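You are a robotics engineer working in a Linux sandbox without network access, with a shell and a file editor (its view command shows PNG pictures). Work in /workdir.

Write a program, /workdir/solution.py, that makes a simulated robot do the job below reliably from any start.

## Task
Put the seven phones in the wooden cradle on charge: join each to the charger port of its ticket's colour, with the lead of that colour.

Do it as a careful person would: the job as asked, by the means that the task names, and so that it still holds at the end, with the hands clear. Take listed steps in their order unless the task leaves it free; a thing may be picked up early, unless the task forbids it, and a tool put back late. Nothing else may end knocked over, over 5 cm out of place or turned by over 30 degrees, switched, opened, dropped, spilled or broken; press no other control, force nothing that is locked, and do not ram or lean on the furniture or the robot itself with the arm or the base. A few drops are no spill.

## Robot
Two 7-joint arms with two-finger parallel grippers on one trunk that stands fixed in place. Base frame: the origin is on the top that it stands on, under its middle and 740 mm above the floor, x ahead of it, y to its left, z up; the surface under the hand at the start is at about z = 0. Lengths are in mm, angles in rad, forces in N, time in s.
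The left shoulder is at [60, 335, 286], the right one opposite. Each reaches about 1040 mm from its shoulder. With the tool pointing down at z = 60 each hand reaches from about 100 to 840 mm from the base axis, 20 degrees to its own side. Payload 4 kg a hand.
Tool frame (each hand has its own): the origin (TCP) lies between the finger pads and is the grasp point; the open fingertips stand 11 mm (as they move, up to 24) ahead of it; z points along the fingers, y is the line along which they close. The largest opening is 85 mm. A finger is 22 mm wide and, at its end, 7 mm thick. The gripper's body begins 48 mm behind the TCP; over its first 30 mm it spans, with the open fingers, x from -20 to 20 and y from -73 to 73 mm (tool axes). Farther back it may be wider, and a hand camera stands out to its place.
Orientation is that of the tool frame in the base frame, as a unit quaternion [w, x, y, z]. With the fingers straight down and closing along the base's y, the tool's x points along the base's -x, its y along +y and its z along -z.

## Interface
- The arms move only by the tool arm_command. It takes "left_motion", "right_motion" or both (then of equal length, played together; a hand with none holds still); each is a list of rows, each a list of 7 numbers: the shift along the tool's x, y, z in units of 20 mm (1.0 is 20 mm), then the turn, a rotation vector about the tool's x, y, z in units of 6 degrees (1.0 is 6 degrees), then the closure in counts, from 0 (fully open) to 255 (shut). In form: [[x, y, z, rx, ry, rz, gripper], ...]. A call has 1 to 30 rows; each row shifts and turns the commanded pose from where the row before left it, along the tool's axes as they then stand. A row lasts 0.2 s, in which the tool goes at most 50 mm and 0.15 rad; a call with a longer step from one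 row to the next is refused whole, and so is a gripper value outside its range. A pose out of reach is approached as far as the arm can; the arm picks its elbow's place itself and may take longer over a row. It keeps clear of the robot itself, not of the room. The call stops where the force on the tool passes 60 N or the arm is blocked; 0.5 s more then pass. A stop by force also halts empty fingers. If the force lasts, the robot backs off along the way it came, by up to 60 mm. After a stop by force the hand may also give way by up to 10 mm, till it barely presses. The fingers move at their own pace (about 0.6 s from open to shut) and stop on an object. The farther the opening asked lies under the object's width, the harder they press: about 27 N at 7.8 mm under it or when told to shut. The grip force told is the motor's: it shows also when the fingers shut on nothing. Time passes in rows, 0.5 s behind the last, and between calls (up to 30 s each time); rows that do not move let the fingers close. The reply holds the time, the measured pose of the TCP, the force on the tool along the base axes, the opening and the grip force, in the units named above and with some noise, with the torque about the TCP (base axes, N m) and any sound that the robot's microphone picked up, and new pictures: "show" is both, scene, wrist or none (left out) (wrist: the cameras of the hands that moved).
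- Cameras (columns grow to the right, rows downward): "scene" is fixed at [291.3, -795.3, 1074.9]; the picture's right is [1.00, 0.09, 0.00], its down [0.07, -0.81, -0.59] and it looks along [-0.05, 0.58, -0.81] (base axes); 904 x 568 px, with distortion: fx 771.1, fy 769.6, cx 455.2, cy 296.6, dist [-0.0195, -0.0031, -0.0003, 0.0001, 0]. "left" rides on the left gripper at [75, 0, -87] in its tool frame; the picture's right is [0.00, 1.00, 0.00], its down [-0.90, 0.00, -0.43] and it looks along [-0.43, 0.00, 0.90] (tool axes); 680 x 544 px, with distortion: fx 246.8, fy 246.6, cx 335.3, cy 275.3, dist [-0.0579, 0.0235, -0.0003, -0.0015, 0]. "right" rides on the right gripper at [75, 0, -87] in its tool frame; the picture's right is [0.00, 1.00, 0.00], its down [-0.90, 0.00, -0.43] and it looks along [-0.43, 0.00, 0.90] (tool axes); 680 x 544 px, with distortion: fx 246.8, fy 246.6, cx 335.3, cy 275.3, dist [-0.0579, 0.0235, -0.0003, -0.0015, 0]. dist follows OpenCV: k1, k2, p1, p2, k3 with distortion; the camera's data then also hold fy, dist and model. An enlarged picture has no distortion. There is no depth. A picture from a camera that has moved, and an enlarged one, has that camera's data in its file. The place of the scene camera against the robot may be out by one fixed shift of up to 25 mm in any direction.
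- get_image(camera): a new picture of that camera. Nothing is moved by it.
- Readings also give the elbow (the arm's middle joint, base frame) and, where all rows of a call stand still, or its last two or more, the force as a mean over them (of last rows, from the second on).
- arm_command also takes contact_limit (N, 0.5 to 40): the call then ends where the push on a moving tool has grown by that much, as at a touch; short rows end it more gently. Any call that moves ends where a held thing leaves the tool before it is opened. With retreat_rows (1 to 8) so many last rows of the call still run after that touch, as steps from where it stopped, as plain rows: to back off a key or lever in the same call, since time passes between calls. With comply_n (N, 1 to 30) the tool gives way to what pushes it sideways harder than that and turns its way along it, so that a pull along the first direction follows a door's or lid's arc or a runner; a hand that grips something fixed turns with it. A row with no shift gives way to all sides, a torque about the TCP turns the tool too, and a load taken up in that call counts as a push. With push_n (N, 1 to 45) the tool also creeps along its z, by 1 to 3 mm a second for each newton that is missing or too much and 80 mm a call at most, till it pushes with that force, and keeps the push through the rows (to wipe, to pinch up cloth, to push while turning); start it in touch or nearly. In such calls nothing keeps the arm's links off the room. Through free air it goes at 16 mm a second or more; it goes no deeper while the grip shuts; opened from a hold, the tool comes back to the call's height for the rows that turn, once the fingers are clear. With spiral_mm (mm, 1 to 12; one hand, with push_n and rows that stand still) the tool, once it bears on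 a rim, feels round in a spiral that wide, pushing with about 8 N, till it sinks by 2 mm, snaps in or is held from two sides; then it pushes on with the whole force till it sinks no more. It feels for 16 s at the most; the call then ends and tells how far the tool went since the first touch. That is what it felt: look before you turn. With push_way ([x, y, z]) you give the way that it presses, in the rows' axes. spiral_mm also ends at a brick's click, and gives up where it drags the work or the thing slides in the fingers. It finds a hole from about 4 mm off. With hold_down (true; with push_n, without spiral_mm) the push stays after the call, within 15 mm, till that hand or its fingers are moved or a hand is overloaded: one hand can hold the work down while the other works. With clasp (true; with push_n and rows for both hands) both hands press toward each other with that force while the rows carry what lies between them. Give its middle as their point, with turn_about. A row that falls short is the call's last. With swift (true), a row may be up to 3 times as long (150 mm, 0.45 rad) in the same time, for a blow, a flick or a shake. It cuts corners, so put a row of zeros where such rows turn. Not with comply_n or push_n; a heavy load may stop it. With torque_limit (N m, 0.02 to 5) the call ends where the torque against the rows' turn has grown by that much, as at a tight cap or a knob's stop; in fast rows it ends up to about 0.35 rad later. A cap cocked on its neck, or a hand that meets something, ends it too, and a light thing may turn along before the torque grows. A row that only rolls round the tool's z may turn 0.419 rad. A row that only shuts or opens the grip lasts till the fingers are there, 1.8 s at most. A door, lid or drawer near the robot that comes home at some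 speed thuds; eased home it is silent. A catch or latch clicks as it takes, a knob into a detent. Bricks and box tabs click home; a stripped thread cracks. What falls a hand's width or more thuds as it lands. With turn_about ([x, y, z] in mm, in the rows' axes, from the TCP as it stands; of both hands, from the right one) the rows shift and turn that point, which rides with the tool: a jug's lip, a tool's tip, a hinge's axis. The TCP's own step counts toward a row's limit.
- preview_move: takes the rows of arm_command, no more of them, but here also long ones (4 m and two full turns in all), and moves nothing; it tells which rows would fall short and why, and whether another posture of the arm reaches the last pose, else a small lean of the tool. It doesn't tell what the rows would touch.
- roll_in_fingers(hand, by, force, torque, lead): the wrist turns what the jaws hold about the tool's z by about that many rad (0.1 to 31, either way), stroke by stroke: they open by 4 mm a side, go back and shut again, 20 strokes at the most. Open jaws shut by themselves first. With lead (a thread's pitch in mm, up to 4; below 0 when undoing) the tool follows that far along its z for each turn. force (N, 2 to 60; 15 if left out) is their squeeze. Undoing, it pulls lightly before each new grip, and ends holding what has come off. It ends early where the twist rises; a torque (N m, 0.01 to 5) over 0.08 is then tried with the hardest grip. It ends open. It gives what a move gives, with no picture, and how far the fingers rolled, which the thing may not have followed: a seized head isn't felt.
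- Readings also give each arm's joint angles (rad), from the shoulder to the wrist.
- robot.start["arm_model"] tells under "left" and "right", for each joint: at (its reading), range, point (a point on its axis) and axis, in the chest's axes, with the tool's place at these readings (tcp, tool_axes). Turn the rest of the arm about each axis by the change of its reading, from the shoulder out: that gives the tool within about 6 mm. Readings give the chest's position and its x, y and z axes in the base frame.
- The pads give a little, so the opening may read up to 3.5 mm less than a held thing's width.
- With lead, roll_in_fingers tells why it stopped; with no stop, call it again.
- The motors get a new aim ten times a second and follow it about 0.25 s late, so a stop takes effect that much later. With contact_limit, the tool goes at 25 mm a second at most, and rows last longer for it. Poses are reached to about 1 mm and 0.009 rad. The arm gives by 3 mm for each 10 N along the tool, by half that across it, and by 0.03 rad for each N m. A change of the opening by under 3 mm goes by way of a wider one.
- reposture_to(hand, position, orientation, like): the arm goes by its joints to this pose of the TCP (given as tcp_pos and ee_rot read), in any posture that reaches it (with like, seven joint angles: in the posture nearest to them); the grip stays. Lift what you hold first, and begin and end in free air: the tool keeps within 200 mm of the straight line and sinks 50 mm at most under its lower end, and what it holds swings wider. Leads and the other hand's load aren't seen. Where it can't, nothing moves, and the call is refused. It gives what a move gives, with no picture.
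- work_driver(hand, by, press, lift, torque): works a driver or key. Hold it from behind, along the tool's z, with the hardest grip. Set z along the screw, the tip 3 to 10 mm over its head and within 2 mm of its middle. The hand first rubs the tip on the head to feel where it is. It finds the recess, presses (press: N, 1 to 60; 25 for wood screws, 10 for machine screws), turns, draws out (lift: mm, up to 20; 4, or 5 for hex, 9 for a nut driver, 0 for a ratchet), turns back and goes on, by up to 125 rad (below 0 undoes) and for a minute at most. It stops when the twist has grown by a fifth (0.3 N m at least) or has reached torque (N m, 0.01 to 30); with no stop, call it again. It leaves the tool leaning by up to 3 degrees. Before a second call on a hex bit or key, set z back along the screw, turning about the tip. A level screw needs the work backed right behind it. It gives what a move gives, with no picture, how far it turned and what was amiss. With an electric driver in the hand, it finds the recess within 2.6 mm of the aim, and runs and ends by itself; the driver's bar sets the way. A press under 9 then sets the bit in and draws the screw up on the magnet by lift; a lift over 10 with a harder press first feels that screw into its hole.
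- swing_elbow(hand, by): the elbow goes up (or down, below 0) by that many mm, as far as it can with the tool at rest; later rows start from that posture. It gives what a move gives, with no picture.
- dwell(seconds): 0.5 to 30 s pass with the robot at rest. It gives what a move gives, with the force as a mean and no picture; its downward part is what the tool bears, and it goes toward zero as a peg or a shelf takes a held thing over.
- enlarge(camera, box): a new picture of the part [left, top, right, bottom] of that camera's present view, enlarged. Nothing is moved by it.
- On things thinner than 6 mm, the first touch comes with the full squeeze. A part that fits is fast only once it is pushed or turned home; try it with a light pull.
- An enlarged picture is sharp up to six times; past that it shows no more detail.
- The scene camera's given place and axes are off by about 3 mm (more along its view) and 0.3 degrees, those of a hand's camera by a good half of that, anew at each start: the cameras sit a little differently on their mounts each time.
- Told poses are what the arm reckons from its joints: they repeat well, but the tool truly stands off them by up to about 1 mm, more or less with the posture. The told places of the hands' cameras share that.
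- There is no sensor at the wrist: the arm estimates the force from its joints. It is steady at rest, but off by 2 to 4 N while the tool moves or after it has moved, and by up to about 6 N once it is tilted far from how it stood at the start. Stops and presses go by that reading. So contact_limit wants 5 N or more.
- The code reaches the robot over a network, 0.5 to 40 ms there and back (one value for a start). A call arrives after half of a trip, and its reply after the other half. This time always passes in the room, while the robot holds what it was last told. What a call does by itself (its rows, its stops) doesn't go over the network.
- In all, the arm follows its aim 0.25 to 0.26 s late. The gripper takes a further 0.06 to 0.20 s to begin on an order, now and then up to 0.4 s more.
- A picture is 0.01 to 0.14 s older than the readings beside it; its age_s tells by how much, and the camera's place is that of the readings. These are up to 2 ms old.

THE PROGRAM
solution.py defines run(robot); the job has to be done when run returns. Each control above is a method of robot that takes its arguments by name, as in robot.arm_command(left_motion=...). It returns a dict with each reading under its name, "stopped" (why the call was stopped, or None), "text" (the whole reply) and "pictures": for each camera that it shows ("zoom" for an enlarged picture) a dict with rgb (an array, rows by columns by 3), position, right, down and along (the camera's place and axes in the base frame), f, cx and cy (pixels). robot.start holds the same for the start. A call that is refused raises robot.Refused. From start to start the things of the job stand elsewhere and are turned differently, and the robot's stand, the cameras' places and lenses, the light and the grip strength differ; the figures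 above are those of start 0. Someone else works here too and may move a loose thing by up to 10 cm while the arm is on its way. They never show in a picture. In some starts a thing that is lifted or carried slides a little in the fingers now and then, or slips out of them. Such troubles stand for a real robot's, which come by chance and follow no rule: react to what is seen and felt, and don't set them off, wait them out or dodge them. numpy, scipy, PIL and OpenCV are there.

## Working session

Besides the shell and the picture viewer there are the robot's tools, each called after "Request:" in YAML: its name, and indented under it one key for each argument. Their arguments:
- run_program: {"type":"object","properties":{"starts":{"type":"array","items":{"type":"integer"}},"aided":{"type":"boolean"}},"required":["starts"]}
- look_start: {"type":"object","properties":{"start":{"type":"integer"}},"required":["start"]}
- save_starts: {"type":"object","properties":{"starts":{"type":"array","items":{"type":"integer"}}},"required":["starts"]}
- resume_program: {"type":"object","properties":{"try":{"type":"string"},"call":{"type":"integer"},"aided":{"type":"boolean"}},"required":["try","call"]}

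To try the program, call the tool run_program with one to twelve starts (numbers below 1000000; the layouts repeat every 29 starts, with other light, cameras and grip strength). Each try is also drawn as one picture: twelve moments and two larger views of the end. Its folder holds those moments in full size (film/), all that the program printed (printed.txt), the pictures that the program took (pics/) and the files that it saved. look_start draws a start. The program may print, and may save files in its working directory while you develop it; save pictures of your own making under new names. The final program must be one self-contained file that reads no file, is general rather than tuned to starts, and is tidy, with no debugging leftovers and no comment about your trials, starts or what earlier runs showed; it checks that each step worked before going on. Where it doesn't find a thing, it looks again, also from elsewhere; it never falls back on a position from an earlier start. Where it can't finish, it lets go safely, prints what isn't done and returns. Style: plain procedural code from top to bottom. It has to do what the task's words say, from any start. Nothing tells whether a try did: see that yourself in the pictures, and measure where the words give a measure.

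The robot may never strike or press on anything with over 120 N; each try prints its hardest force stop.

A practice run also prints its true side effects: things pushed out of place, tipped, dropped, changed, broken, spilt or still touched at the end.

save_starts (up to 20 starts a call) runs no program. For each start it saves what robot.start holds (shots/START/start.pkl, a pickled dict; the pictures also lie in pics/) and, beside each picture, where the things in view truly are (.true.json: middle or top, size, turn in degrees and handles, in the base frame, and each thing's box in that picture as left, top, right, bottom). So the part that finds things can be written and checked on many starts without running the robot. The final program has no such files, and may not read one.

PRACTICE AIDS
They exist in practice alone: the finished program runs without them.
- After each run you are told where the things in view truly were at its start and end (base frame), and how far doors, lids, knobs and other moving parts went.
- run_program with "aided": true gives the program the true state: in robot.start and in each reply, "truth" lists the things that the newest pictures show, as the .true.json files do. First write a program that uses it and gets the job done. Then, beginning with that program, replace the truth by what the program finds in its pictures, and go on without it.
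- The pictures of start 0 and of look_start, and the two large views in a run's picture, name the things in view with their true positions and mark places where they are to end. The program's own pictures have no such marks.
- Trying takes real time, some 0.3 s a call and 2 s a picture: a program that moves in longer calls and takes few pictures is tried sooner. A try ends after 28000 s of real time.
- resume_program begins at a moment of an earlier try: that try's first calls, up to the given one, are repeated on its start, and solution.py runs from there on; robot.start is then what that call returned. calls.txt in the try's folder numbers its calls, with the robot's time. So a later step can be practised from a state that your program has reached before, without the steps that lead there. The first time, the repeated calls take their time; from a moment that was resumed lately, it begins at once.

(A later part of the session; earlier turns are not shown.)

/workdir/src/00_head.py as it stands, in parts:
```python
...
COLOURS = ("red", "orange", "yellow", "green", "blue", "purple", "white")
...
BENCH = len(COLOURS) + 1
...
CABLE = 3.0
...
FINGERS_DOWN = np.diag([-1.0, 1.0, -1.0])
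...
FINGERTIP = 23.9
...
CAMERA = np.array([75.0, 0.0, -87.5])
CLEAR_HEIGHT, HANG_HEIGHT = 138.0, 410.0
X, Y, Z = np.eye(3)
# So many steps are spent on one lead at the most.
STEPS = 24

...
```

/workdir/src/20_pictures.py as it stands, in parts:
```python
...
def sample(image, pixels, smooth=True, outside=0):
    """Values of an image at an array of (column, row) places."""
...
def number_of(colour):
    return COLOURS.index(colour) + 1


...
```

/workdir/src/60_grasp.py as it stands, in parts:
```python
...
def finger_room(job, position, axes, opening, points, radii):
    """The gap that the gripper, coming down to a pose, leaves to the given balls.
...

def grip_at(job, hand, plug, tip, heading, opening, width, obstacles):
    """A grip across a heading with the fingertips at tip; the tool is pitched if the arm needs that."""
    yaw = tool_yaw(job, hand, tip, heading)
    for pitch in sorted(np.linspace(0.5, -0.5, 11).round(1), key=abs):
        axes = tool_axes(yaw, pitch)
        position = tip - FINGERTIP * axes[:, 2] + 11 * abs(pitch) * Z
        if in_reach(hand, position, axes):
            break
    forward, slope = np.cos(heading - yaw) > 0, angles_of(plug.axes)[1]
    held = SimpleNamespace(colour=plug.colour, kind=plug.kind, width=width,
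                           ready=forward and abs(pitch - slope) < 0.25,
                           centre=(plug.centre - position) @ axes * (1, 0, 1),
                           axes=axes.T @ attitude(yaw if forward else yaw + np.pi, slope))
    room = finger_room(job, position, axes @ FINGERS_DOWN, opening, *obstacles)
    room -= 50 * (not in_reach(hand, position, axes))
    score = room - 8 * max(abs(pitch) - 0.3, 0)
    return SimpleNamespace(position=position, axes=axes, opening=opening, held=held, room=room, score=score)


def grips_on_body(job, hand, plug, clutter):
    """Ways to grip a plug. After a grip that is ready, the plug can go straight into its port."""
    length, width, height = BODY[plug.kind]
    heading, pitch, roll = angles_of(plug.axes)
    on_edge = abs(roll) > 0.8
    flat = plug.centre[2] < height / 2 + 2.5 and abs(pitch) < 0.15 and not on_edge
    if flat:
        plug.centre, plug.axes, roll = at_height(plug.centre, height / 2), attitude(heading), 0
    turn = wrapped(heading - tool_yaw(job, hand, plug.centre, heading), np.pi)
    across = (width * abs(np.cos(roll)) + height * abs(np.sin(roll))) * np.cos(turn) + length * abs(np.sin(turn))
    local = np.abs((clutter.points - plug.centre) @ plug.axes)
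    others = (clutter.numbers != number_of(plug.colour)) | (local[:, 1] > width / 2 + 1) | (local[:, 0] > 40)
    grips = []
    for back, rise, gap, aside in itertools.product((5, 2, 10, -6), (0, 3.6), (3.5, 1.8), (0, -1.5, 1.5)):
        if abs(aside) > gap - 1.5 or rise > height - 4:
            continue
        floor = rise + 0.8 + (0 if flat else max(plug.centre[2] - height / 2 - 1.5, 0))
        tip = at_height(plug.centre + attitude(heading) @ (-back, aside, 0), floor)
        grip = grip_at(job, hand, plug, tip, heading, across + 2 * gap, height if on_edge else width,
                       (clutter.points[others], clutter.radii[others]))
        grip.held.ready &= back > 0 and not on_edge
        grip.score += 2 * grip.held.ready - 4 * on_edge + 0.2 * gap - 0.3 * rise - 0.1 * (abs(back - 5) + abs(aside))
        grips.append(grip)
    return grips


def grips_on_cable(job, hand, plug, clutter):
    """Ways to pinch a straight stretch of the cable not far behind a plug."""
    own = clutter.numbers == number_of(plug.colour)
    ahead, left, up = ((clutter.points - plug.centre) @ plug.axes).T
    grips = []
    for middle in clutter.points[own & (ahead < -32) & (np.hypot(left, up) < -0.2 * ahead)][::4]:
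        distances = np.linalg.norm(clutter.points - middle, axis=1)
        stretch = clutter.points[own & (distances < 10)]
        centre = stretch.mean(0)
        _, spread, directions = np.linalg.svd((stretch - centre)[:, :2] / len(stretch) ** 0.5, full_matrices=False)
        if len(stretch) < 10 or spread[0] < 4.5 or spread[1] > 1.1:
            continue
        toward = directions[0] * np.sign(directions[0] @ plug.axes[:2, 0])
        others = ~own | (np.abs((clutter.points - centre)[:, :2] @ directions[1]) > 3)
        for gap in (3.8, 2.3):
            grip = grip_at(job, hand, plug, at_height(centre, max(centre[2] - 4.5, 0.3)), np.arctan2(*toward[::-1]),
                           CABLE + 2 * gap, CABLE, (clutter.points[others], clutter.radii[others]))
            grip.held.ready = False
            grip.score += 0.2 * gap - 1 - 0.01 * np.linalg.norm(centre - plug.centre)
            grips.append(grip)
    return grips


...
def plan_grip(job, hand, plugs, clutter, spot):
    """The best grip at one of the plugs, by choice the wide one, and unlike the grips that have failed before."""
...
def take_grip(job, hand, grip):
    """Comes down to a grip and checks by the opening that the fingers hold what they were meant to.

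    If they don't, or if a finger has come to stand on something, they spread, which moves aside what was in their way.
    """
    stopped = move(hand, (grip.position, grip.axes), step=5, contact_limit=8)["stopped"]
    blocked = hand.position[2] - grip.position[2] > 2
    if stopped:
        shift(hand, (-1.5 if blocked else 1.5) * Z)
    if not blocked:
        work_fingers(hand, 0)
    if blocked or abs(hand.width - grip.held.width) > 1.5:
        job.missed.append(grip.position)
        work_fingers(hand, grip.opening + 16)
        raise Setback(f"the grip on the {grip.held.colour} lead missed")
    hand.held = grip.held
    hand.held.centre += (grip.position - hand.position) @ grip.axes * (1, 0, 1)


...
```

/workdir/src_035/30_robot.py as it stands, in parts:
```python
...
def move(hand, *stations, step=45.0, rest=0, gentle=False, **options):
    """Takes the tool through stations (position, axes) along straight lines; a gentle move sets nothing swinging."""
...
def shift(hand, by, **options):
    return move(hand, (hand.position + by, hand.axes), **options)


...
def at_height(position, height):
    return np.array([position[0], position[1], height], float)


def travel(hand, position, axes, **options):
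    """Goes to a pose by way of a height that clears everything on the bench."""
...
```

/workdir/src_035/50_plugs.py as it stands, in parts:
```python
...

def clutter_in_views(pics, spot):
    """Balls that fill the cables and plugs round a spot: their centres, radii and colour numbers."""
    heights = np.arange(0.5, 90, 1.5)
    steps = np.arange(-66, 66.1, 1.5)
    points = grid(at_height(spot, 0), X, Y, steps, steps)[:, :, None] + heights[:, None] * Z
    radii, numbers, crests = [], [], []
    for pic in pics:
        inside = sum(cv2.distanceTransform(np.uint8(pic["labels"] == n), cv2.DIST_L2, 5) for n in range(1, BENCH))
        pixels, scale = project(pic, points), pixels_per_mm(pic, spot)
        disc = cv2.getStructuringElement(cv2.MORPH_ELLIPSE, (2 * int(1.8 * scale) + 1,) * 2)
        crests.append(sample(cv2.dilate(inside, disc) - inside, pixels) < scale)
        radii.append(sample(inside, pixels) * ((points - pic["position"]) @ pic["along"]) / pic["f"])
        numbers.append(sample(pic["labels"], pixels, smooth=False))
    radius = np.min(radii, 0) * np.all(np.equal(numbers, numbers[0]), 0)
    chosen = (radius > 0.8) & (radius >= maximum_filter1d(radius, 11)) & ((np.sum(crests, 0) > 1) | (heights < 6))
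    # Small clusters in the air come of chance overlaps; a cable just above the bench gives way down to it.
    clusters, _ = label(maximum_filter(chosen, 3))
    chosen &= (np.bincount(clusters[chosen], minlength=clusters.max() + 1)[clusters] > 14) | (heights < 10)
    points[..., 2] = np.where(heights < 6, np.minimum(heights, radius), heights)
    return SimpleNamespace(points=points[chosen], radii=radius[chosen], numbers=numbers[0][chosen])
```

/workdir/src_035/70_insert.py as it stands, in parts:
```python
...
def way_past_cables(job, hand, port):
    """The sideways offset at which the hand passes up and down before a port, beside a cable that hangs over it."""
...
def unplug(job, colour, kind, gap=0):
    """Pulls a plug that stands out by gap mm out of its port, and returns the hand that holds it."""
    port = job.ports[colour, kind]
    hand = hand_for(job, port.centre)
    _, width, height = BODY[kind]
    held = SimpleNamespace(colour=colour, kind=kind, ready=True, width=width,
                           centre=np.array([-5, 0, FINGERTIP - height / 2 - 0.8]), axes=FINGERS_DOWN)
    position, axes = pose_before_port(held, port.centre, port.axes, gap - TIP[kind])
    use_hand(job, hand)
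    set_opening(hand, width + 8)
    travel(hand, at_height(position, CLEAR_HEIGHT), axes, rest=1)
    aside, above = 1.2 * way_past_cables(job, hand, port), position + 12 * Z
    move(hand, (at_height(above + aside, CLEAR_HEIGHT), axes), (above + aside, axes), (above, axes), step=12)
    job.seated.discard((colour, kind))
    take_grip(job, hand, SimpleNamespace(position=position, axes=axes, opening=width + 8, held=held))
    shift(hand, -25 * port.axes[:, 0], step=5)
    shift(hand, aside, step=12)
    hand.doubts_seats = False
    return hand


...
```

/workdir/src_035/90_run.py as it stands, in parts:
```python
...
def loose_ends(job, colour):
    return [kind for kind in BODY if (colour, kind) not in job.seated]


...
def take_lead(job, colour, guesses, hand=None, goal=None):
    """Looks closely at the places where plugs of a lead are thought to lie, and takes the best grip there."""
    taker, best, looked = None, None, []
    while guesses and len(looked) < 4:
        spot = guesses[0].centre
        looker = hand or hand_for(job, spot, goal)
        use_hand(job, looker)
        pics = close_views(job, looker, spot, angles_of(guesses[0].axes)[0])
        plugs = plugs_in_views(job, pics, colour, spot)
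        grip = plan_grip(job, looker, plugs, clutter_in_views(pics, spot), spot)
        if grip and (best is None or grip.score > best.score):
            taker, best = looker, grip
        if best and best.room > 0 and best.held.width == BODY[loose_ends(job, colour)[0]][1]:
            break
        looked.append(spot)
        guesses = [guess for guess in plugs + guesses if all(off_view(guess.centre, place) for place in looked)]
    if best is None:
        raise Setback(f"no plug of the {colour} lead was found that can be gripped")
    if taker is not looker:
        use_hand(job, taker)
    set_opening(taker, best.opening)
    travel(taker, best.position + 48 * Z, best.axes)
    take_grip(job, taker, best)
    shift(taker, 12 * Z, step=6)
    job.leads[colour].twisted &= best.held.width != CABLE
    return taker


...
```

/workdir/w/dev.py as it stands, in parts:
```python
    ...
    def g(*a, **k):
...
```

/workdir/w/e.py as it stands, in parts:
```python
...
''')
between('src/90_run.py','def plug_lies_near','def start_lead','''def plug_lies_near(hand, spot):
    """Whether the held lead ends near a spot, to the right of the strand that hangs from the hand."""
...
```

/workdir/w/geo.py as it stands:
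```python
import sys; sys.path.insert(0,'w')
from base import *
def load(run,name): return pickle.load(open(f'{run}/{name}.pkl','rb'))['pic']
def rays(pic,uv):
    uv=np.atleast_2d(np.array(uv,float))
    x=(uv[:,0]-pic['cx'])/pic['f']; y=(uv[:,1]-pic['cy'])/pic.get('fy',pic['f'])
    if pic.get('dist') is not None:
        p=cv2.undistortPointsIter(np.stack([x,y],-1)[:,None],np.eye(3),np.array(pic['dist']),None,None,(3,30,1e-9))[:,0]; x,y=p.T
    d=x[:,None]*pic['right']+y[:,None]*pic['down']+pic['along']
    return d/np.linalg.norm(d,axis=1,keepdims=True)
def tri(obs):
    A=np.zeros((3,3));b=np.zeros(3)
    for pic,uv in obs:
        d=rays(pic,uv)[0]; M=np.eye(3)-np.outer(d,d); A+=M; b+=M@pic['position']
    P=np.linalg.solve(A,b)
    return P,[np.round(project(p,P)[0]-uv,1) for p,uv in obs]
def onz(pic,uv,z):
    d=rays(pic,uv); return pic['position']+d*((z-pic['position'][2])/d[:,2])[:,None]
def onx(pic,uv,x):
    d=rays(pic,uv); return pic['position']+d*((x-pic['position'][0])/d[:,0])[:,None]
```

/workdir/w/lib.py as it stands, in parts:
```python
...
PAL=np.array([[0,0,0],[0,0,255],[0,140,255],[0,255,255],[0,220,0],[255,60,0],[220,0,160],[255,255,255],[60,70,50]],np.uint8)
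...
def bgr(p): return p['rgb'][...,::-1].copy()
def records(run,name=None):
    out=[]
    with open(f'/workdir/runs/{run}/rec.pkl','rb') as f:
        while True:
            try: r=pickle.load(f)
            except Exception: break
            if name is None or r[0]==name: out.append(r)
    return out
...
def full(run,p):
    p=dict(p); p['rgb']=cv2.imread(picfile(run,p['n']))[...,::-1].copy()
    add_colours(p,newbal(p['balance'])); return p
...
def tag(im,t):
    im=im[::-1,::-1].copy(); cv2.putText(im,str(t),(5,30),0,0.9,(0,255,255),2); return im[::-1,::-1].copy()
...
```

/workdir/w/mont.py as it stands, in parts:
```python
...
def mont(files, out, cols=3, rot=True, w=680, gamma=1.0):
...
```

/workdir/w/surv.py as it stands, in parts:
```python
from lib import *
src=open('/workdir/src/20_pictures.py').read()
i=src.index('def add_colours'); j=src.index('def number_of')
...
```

View /workdir/w/m.png

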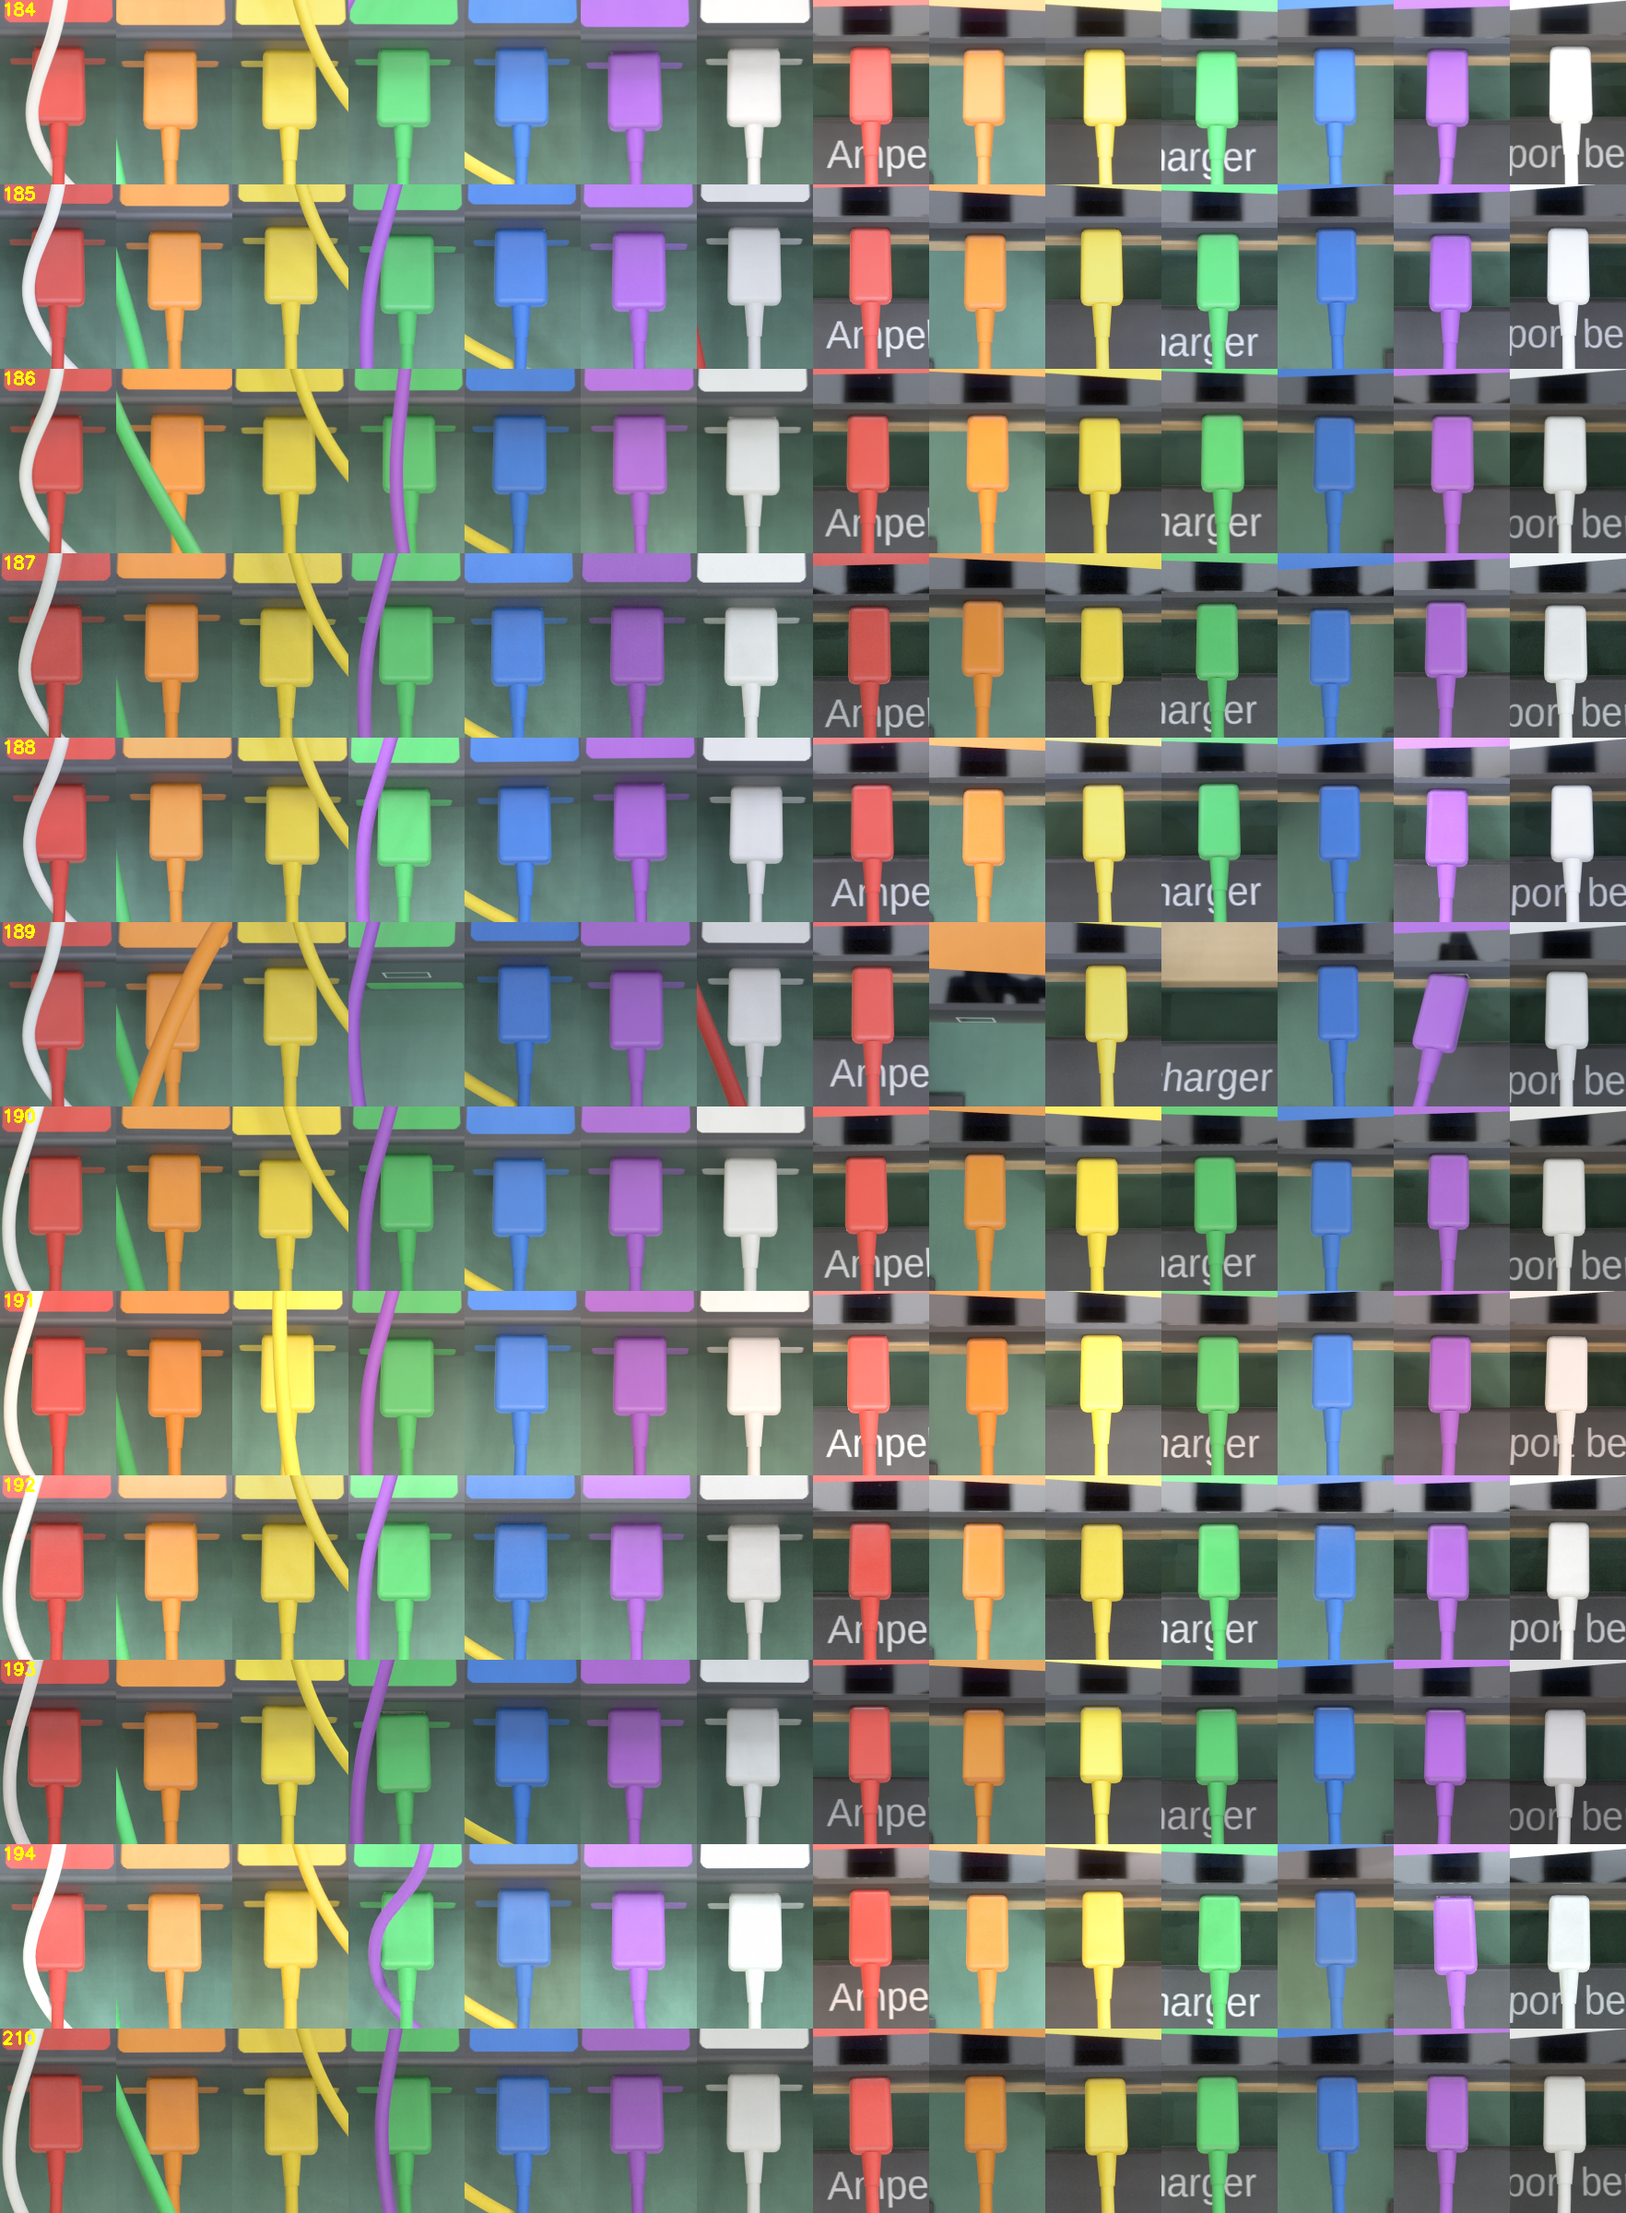

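```bash
cd /workdir && python3 w/lg.py 041_start189 495 530 | cut -c1-260; python3 w/lg.py 041_start194 485 545 | cut -c1-260; cat w/v.py; cat src/20_pictures.py | sed -n 1,110p
```

```text
#497 way_past_cables = [0. -30.8 -0.]
#499 held <green wide w16.0 rTrue [-4.0 -0.2 21.4] ypr[0. -0. 0.]> pic499
#499 port = ([399.5 -170.2 26.], 0.83)
#501 move left [384.7 -170.4 47.1] F [-7.3 -0.2 3.4] w 16.1 heard: snap
#502 move left [385.1 -170.6 47.3] F [-15.1 1.8 4.9] w 16.10
#505 plug_in = True
#505 >work_on green
#505 >finish_lead green narrow
#512 seen = (<green narrow [358.9 -252.4 3.9] ypr[-14.2 0.4 2.7] s0.62>)
#512 plan_grip = <[357.0 -251.9 24.7] ypr[14.2 -0. 0.] o19.5 held=<green narrow w12.5 rTrue [-2. 0. 21.7] ypr[0. -0. 0.]> room=1.7 s4.13>
#514 move right [356.7 -252.7 24.2] F [0.2 0. 2.3] w 20.00
#515 picked w 12.50
#518 move right [440.1 -95.3 137.7] F [-1.1 -0.3 1.2] w 12.5 heard: pop
#518 way_past_cables = [0. 0. 0.]
#520 held <green narrow w12.5 rTrue [-3.1 0.0 21.4] ypr[0. -0. 0.]> pic520
#520 port = ([470.3 -95.6 72.5], 0.79)
#522 move right [456.4 -95.7 93.8] F [-12. -2.5 3.7] w 12.5 heard: snap
#523 move right [456.5 -95.6 93.8] F [-15.4 -3. 5.4] w 12.50
#526 plug_in = True
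#529 seat_gap blue narrow (-1.75, 0.00, 0.96)
#486 plug_lies_near = True
#488 way_past_cables = [0. 0. 0.]
#490 held <orange wide w16.0 rTrue [-5.1 -0.0 20.7] ypr[0. 5.7 0.]> pic490
#490 port = ([349.4 -169.7 26.], 0.83)
#492 move right [336.4 -169.5 47.1] F [-10.4 2.4 2.6] w 16.0 heard: snap
#493 move right [336.6 -169.5 47.2] F [-15.7 3.3 4.8] w 16.00
#496 plug_in = True
#496 >work_on orange
#496 >finish_lead orange narrow
#504 seen = (<orange narrow [301.5 -259.3 3.2] ypr[-22.8 0.6 1.2] s0.65>)
#504 plan_grip = <[307.0 -261.6 24.7] ypr[22.8 -0. 0.] o19.5 held=<orange narrow w12.5 rFalse [6. -0. 21.7] ypr[0. -0. 0.]> room=-2.1 s-2.50>
#506 move right [308.2 -260.9 27.5] F [0.3 1.8 1.1] w 20.5 STOP limit
#508 PRINT Setback: the grip on the orange lead missed
#509 >work_on orange
#509 >finish_lead orange narrow
#516 guesses_on = (<orange narrow [302.1 -262.4 3.] ypr[-18. -0. 0.] s0.85>, <orange narrow [337.1 -164.4 3.] ypr[6. -0. 0.] s0.81>)
#523 seen = (<orange narrow [301.1 -261.7 3.5] ypr[-24.1 -0.4 -1.3] s0.91>)
#523 plan_grip = <[298.7 -262.2 24.7] ypr[24.1 -0. 0.] o19.5 held=<orange narrow w12.5 rTrue [-2. 0. 21.7] ypr[0. -0. 0.]> room=-2.4 s-1.09>
#529 seen = ()
#531 move right [300.1 -261.9 27.4] F [1.6 1.7 7.4] w 19.20
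#532 PRINT Setback: the grip on the orange lead missed
#533 >work_on orange
#533 >finish_lead orange narrow
#540 guesses_on = (<orange narrow [301.1 -264.4 3.] ypr[-24. -0. 0.] s0.86>, <orange wide [337.1 -166.4 3.] ypr[0. -0. 0.] s0.81>)
from lib import *
# usage: v.py cols run:call ...  shows the latest picture at or before that call, with seen plugs and the planned grip
def show(run,n):
    R=records(run); pics=[r for r in R if r[0]=='pic' and r[1]<=n]
    calls=[int(l.split()[0]) for l in open(f'/workdir/runs/{run}/calls.txt') if 'enlarge' in l or 'get_image' in l]
    k=max(c for c in calls if c<=n); im=cv2.imread(picfile(run,k))
    if not pics or pics[-1][1]!=k: return tag(im[::-1,::-1].copy(),f'{run[4:]} {k}')
    p=pics[-1][4]
    for name,n0,n1,a,r in R:
        if n1==k and name=='plugs_in_views':
            for q in r: draw_plug(im,p,q)
        if n1==k and name=='plan_grip' and r is not None:
            for s in (-1,1):
                c=[r.position+r.axes@(u,s*(r.opening/2+v),FINGERTIP) for u,v in ((-11,0),(11,0),(11,7),(-11,7))]
                cv2.polylines(im,[project(p,np.array(c)).round().astype(np.int32)],True,(0,0,0),2,cv2.LINE_AA)
    return tag(im,f'{run[4:]} {k}')
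if __name__=='__main__':
    cols=int(sys.argv[1]); L=[]
    for a in sys.argv[2:]:
        run,ns=a.split(':'); run=os.path.basename(glob.glob('/workdir/runs/'+run.replace('s','_start'))[0])
        L+=[show(run,int(n)) for n in ns.split(',')]
    mont(L,'/workdir/w/m.png',cols,w=min(1800//cols,680),gamma=0.85)


# ---------------------------------------------------------------- geometry

def attitude(yaw=0.0, pitch=0.0, roll=0.0):
    """Axes of a plug or port: x points ahead, z up; a positive pitch raises the nose."""
    return Rotation.from_euler("ZYX", [yaw, -pitch, roll]).as_matrix()


def angles_of(axes):
    yaw, dip, roll = Rotation.from_matrix(axes).as_euler("ZYX")
    return yaw, -dip, roll


def wrapped(angle, period=2 * np.pi):
    return (angle + period / 2) % period - period / 2


def project(pic, points):
    rel = np.asarray(points, float) - pic["position"]
    depth = np.maximum(rel @ pic["along"], 1.0)
    x, y = rel @ pic["right"] / depth, rel @ pic["down"] / depth
    if pic.get("dist") is not None:
        k1, k2, p1, p2, k3 = pic["dist"]
        r2 = x * x + y * y
        gain = 1 + r2 * (k1 + r2 * (k2 + r2 * k3))
        x, y = (x * gain + 2 * p1 * x * y + p2 * (r2 + 2 * x * x),
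                y * gain + 2 * p2 * x * y + p1 * (r2 + 2 * y * y))
    return np.stack([pic["cx"] + pic["f"] * x, pic["cy"] + pic.get("fy", pic["f"]) * y], -1)


def sample(image, pixels, smooth=True, outside=0):
    """Values of an image at an array of (column, row) places."""
    flat = np.asarray(pixels, np.float32).reshape(-1, 2)
    count = len(flat)
    table = np.resize(flat, (count // 512 + 1, 512, 2))
    values = cv2.remap(image, table, None, cv2.INTER_LINEAR if smooth else cv2.INTER_NEAREST,
                       borderValue=outside)
    return values.reshape(-1, *image.shape[2:])[:count].reshape(*np.shape(pixels)[:-1], *image.shape[2:])


def grid(origin, first, second, first_steps, second_steps):
    """Points of a plane: rows run along the first axis, columns along the second."""
    return (np.asarray(origin, float) + np.asarray(first_steps)[:, None, None] * np.asarray(first)
            + np.asarray(second_steps)[None, :, None] * np.asarray(second))


def pixels_per_mm(pic, point):
    return pic["f"] / max((point - pic["position"]) @ pic["along"], 1.0)


# ---------------------------------------------------------------- colours

def bench_colour(rgb):
    """Middle colour of the green bench top in a picture, or None if little of it shows."""
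    small = rgb[::4, ::4].astype(np.float32) / 255
    hue, saturation, value = cv2.split(cv2.cvtColor(small, cv2.COLOR_RGB2HSV))
    bench = (hue > 120) & (hue < 185) & (saturation > 0.2) & (saturation < 0.48) & (value > 0.18)
    return np.median(small[bench], 0) if bench.mean() > 0.04 else None


def chroma(rgb, colour):
    return rgb[..., 1] - rgb[..., 2] if colour == "green" else np.ptp(rgb, axis=2)


def with_glare(vivid, pale):
    """A mask of vivid pixels, together with the pale patches of which they make up a fair share."""
    _, parts = cv2.connectedComponents(np.uint8(pale | vivid))
    shares = np.bincount(parts.ravel(), vivid.ravel()) / np.maximum(np.bincount(parts.ravel()), 1)
    return vivid | (shares > 0.12)[parts]


def add_colours(pic, balance):
    """Adds to a picture its colour-balanced channels and what each pixel shows: a lead colour, BENCH or 0."""
    raw, bench = pic["rgb"].astype(np.float32) / 255, bench_colour(pic["rgb"])
    level = float((bench * balance).max()) if bench is not None else 0.42
    rgb = raw * balance.astype(np.float32)
    # An overexposed channel of a vivid colour is taken to be as bright as the bench's brightness suggests.
    top = max(np.percentile(raw[::2, ::2], 99.95), 0.92)
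    clipped = np.clip((raw - np.float32(top - 0.06)) / 0.05, 0, 1) * (raw.min(2, keepdims=True) < 0.73)
    clipped[..., 1] *= raw[..., 2] < 0.75
    restored = rgb + clipped * np.maximum(np.float32(1.45 * level) - rgb, 0)
    rgb, restored = (cv2.GaussianBlur(image, (0, 0), 0.7) for image in (rgb, restored))
    hue, saturation, value = cv2.split(cv2.cvtColor(restored, cv2.COLOR_RGB2HSV))
    labels = BENCH * ((hue > 120) & (hue < 185) & (saturation > 0.15) & (value > 0.3 * level)).astype(np.uint8)
    labels[(saturation < 0.2) & (value > min(1.3 * level, 0.84))] = number_of("white")
    for colour, (middle, spread, least) in HUES.items():
        near = (np.abs(wrapped(hue - middle, 360)) < spread) & (value > 0.4 * level)
        mask = near & ((saturation > least) | (chroma(rgb, colour) > 0.4 * level))
        if colour != "green":
            mask = with_glare(mask, near & (saturation > 0.17) & (value > level))
        if colour in ("orange", "yellow"):
            # The blurred rims of redder leads have these hues too.
            cross = cv2.getStructuringElement(cv2.MORPH_CROSS, (3, 3))
            mask = cv2.morphologyEx(np.uint8(mask), cv2.MORPH_OPEN, cross) > 0
        labels[mask] = number_of(colour)
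    pic.update(balanced=rgb, grey=rgb.mean(2), hue=hue, saturation=saturation, labels=labels)


def number_of(colour):
    return COLOURS.index(colour) + 1


def labels_at(pic, points):
    return sample(pic["labels"], project(pic, points), smooth=False)


def colour_strength(pic, colour):
    """An image that is bright where the picture has the given lead colour."""
    rgb = pic["balanced"]
```

```bash
cd /workdir && cat > w/clut.py <<'EOF'
from lib import *
# usage: clut.py 041s189:512 ... : views with the clutter drawn, and a top/side plot
def get(run,n):
    R=records(run)
    pv=[r for r in R if r[0]=='plugs_in_views' and r[2]==n][0]
    pg=[r for r in R if r[0]=='plan_grip' and r[2]==n][0]
    job,pics,colour,spot=pv[3]
    return job,[full(run,p) for p in pics],colour,spot,pg
def plot(cl,spot,g,S=4):
    im=np.full((544,680,3),40,np.uint8)
    for p,r,k in sorted(zip(map(tuple,cl.points),cl.radii,cl.numbers),key=lambda t:t[0][2]):
        d=np.array(p)-spot
        col=tuple(int(c*(0.45+0.55*min(p[2],60)/60)) for c in PAL[k])
        cv2.circle(im,(int(340-S*d[1]),int(272-S*d[0])),max(int(r*S*0.6),1),col,-1)
    if g is not None:
        for s in (-1,1):
            c=np.array([g.position+g.axes@(u,s*(g.opening/2+v),FINGERTIP) for u,v in ((-11,0),(11,0),(11,7),(-11,7))])-spot
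            cv2.polylines(im,[np.stack([340-S*c[:,1],272-S*c[:,0]],1).astype(np.int32)],True,(255,255,255),1)
    hi=cl.points[:,2]>10
    for p in cl.points[hi][::max(hi.sum()//14,1)]:
        d=p-spot; cv2.putText(im,'%d'%p[2],(int(346-S*d[1]),int(272-S*d[0])),0,0.45,(255,255,255),1)
    return im[::-1,::-1].copy()
if __name__=='__main__':
    L=[]
    for a in sys.argv[1:]:
        run,ns=a.split(':'); run=os.path.basename(glob.glob('/workdir/runs/'+run.replace('s','_start'))[0])
        for n in map(int,ns.split(',')):
            job,pics,colour,spot,pg=get(run,n)
            cl=clutter_in_views(pics,spot)
            L+=[tag(bgr(p),a) for p in pics]+[plot(cl,spot,pg[4])]
    mont(L,'/workdir/w/m.png',4,w=480,gamma=0.85)
EOF
python3 w/clut.py 041s189:512 041s194:504,523; cat w/mont.py
```

```text
import sys, cv2, numpy as np
def mont(files, out, cols=3, rot=True, w=680, gamma=1.0):
    ims=[]
    for f in files:
        im=cv2.imread(f) if isinstance(f,str) else f
        if rot: im=im[::-1,::-1].copy()
        h=int(w*0.8)
        s=min(w/im.shape[1],h/im.shape[0]); im=cv2.resize(im,(int(im.shape[1]*s),int(im.shape[0]*s)),interpolation=cv2.INTER_AREA if s<1 else cv2.INTER_CUBIC)
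        if gamma!=1: im=(255*(im/255.)**gamma).astype(np.uint8)
        c=np.zeros((h,w,3),np.uint8); c[:im.shape[0],:im.shape[1]]=im
        if isinstance(f,str): cv2.putText(c,f.split('/')[-1],(5,20),0,0.6,(0,255,255),2)
        ims.append(c)
    while len(ims)%cols: ims.append(ims[0]*0)
    cv2.imwrite(out,np.vstack([np.hstack(ims[i:i+cols]) for i in range(0,len(ims),cols)]))
if __name__=='__main__':
    import os
    mont(sys.argv[3:],sys.argv[1],int(sys.argv[2]),gamma=float(os.environ.get('G',1)),w=int(os.environ.get('W',680)),rot=int(os.environ.get('ROT',1)))
```

View /workdir/w/m.png

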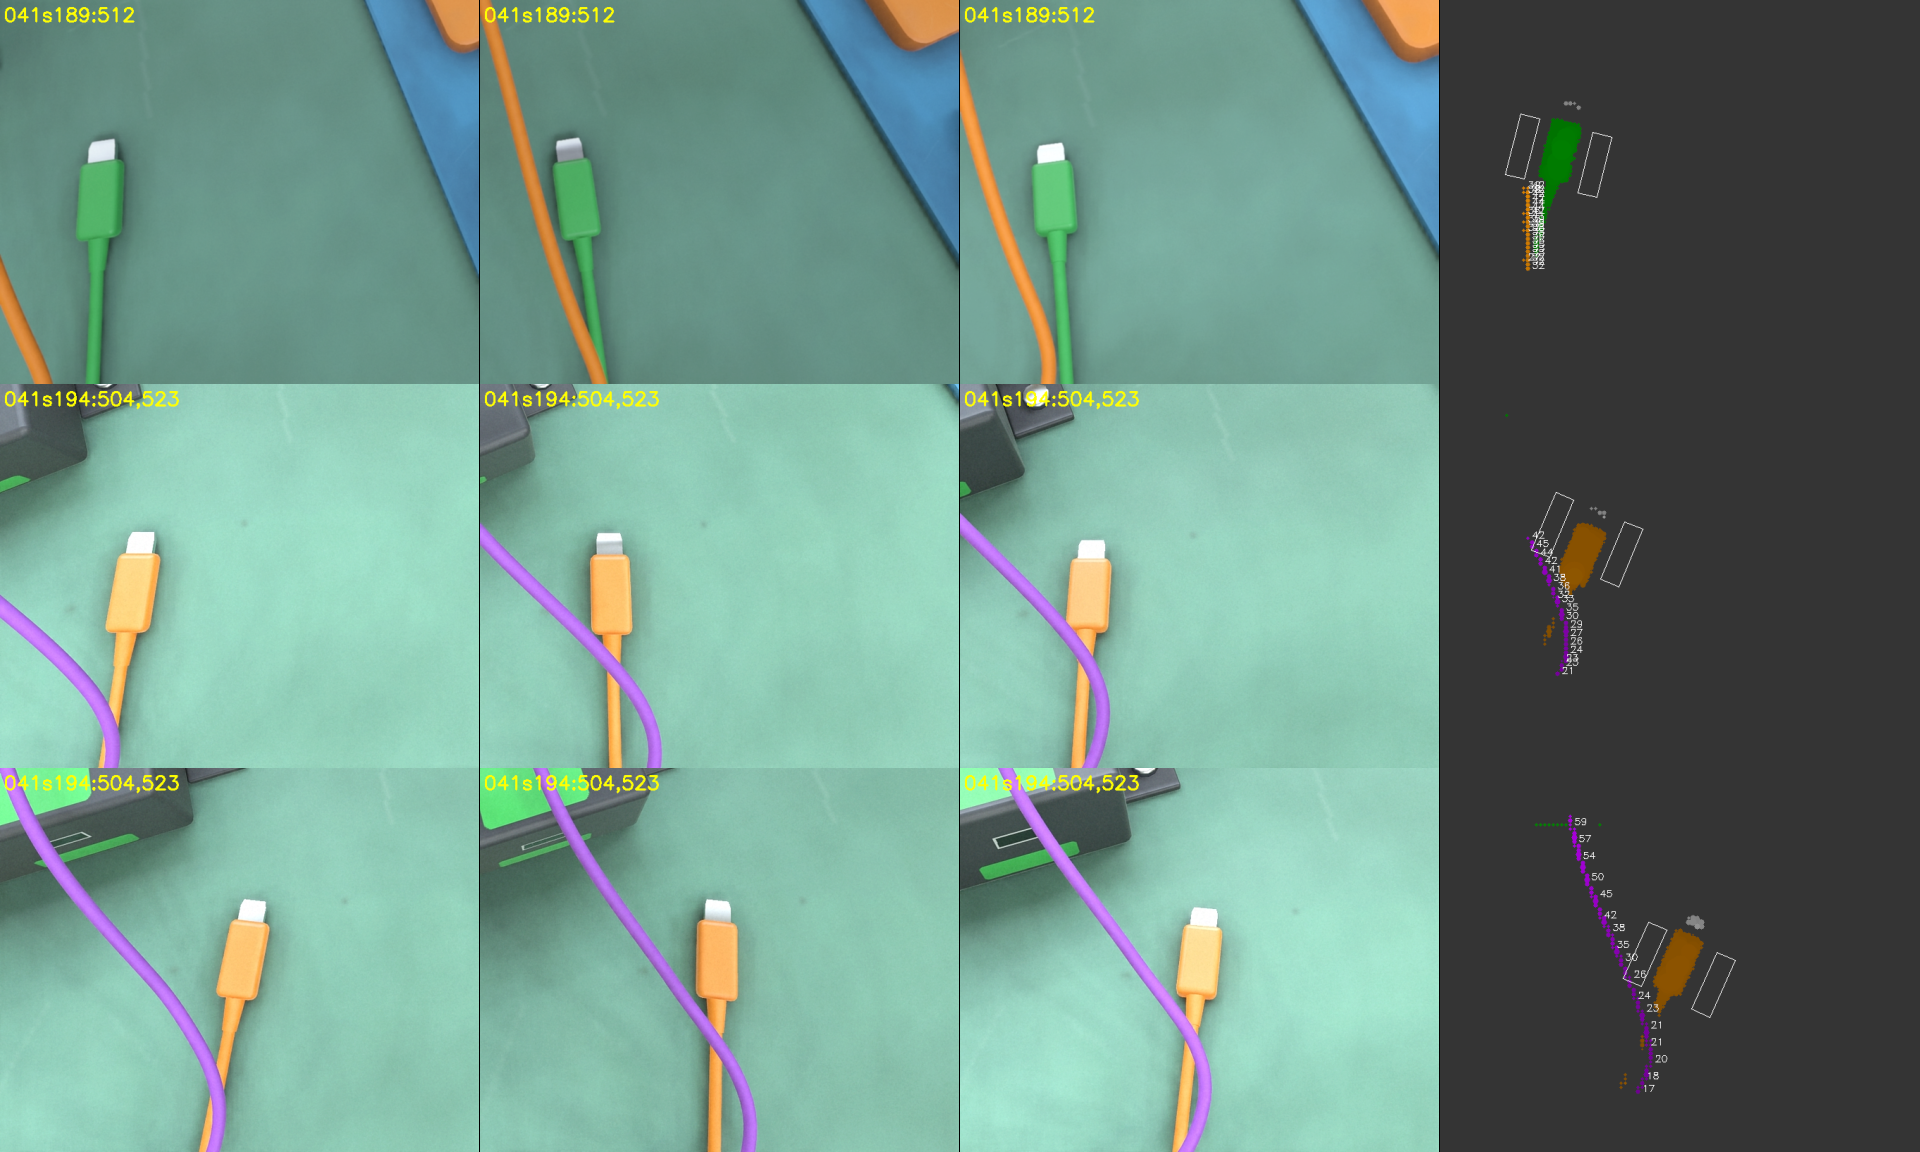

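```bash
cd /workdir && cp -r src src_041 && cat w/ed.py && python3 - <<'EOF'
import sys; sys.path.insert(0,'w')
from ed import *
def s(f,a,b):
    p='/workdir/src/'+f; t=open(p).read(); assert t.count(a)==1,(f,a,t.count(a)); open(p,'w').write(t.replace(a,b))
s('50_plugs.py','''def clutter_in_views(pics, spot):
    """Balls that fill the cables and plugs round a spot: their centres, radii and colour numbers."""
''','''def clutter_in_views(job, pics, spot):
    """Balls that fill the cables and plugs round a spot: their centres, radii and colour numbers.

    The arcs of the finished leads, which hang above the bench, are listed apart.
    """
''')
s('50_plugs.py','''        numbers.append(sample(pic["labels"], pixels, smooth=False))
    radius = np.min(radii, 0) * np.all(np.equal(numbers, numbers[0]), 0)
''','''        numbers.append(sample(pic["labels"], pixels, smooth=False, outside=BENCH + 1))
    shown = np.array(numbers) <= BENCH
    agreed = (np.sum(np.equal(numbers, numbers[-1]), 0) == shown.sum(0)) & (shown.sum(0) > 1)
    radius = np.min(radii, 0, where=shown, initial=99) * agreed
''')
s('50_plugs.py','''        crests.append(sample(cv2.dilate(inside, disc) - inside, pixels) < scale)
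''','''        crests.append(sample(cv2.dilate(inside, disc) - inside, pixels, outside=99) < scale)
''')
s('50_plugs.py','''    return SimpleNamespace(points=points[chosen], radii=radius[chosen], numbers=numbers[0][chosen])
''','''    arcs = np.isin(numbers[-1], [number_of(colour) for colour in COLOURS if not loose_ends(job, colour)]) & (heights > 15)
    balls = chosen & ~arcs
    return SimpleNamespace(points=points[balls], radii=radius[balls], numbers=numbers[-1][balls],
                           arcs=points[chosen & arcs])
''')
s('60_grasp.py','''def grip_at(job, hand, plug, tip, heading, opening, width, obstacles):
''','''def way_under_arcs(job, position, arcs):
    """The offset to the right at which the hand passes up and down beside the arcs that hang over a position."""
    ahead, left, _ = ((arcs - position) @ job.charger.axes).T
    over = (np.abs(ahead + 10) < 40) & (np.abs(left) < 30)
    return (left[over].min(initial=30) - 30) * job.charger.axes[:, 1]


def grip_at(job, hand, plug, tip, heading, opening, width, clutter, others):
''')
s('60_grasp.py','''    room = finger_room(job, position, axes @ FINGERS_DOWN, opening, *obstacles)
''','''    aside = way_under_arcs(job, position, clutter.arcs)
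    room = min(finger_room(job, place, axes @ FINGERS_DOWN, opening, clutter.points[others], clutter.radii[others])
               for place in (position, position + aside + HOVER * Z))
''')
s('60_grasp.py','''    return SimpleNamespace(position=position, axes=axes, opening=opening, held=held, room=room, score=score)
''','''    return SimpleNamespace(position=position, axes=axes, opening=opening, held=held, aside=aside, room=room, score=score)
''')
s('60_grasp.py','''    for back, rise, gap, aside in itertools.product((5, 2, 10, -6), (0, 3.6), (3.5, 1.8), (0, -1.5, 1.5)):
        if abs(aside) > gap - 1.5 or rise > height - 4:
''','''    for back, rise, gap, left in itertools.product((5, 2, 10, -6), (0, 3.6), (3.5, 1.8), (0, -1.5, 1.5)):
        if abs(left) > gap - 1.5 or rise > height - 4:
''')
s('60_grasp.py','''(-back, aside, 0), floor)
        grip = grip_at(job, hand, plug, tip, heading, across + 2 * gap, height if on_edge else width,
                       (clutter.points[others], clutter.radii[others]))
''','''(-back, left, 0), floor)
        grip = grip_at(job, hand, plug, tip, heading, across + 2 * gap, height if on_edge else width, clutter, others)
''')
s('60_grasp.py','(abs(back - 5) + abs(aside))','(abs(back - 5) + abs(left))')
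s('60_grasp.py','CABLE + 2 * gap, CABLE, (clutter.points[others], clutter.radii[others]))','CABLE + 2 * gap, CABLE, clutter, others)')
s('60_grasp.py','''    stopped = move(hand, (grip.position, grip.axes), step=5, contact_limit=8)["stopped"]
''','''    way = grip.position + np.array([HOVER * Z + grip.aside, HOVER * Z, 0 * Z])
    stopped = move(hand, *[(place, grip.axes) for place in way], step=5, contact_limit=8)["stopped"]
''')
s('00_head.py','CLEAR_HEIGHT, HANG_HEIGHT = 138.0, 410.0\n','CLEAR_HEIGHT, HANG_HEIGHT = 138.0, 410.0\n# So far above a grip the fingers pass over the plug.\nHOVER = 12.0\n')
s('90_run.py','clutter_in_views(pics, spot)','clutter_in_views(job, pics, spot)')
s('90_run.py','''    travel(taker, best.position + 48 * Z, best.axes)
    take_grip(job, taker, best)
    shift(taker, 12 * Z, step=6)
''','''    travel(taker, best.position + best.aside + 48 * Z, best.axes)
    take_grip(job, taker, best)
    above = taker.position + HOVER * Z
    move(taker, (above, taker.axes), (above + best.aside, taker.axes), step=6)
''')
s('70_insert.py','''    aside, above = 1.2 * way_past_cables(job, hand, port), position + 12 * Z
    move(hand, (at_height(above + aside, CLEAR_HEIGHT), axes), (above + aside, axes), (above, axes), step=12)
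    job.seated.discard((colour, kind))
    take_grip(job, hand, SimpleNamespace(position=position, axes=axes, opening=width + 8, held=held))
''','''    aside = 1.2 * way_past_cables(job, hand, port)
    travel(hand, position + aside + HOVER * Z, axes, step=12)
    job.seated.discard((colour, kind))
    take_grip(job, hand, SimpleNamespace(position=position, axes=axes, opening=width + 8, held=held, aside=aside))
''')
EOF
sed -i 's/clutter_in_views(pics,spot)/clutter_in_views(job,pics,spot)/' w/clut.py
python3 - <<'EOF'
t=open('/workdir/w/clut.py').read()
t=t.replace("    if g is not None:\n","    for p in cl.arcs:\n        d=p-spot; cv2.circle(im,(int(340-S*d[1]),int(272-S*d[0])),2,(255,0,255),-1)\n    if g is not None:\n        a=g.position-spot; b=a+g.aside; cv2.line(im,(int(340-S*a[1]),int(272-S*a[0])),(int(340-S*b[1]),int(272-S*b[0])),(255,255,0),2)\n")
t=t.replace("hi=cl.points[:,2]>10\n    for p in cl.points[hi][::max(hi.sum()//14,1)]:","hi=np.vstack([cl.points[cl.points[:,2]>10],cl.arcs])\n    for p in hi[::max(len(hi)//10,1)]:")
t=t.replace("plot(cl,spot,pg[4])","plot(cl,spot,plan_grip(job,pg[3][1],pg[3][2],cl,spot))")
open('/workdir/w/clut.py','w').write(t)
EOF
python3 w/clut.py 041s189:512 041s194:504,523
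```

```text
def sub(f,*pairs):
    f='/workdir/'+f; s=open(f).read()
    for a,b in zip(pairs[::2],pairs[1::2]):
        assert a in s,(f,a)
        s=s.replace(a,b)
    open(f,'w').write(s)
def between(f,a,b,new):
    f='/workdir/'+f; s=open(f).read(); i=s.index(a); j=s.index(b,i+1) if b else len(s)
    open(f,'w').write(s[:i]+new+s[j:])
```

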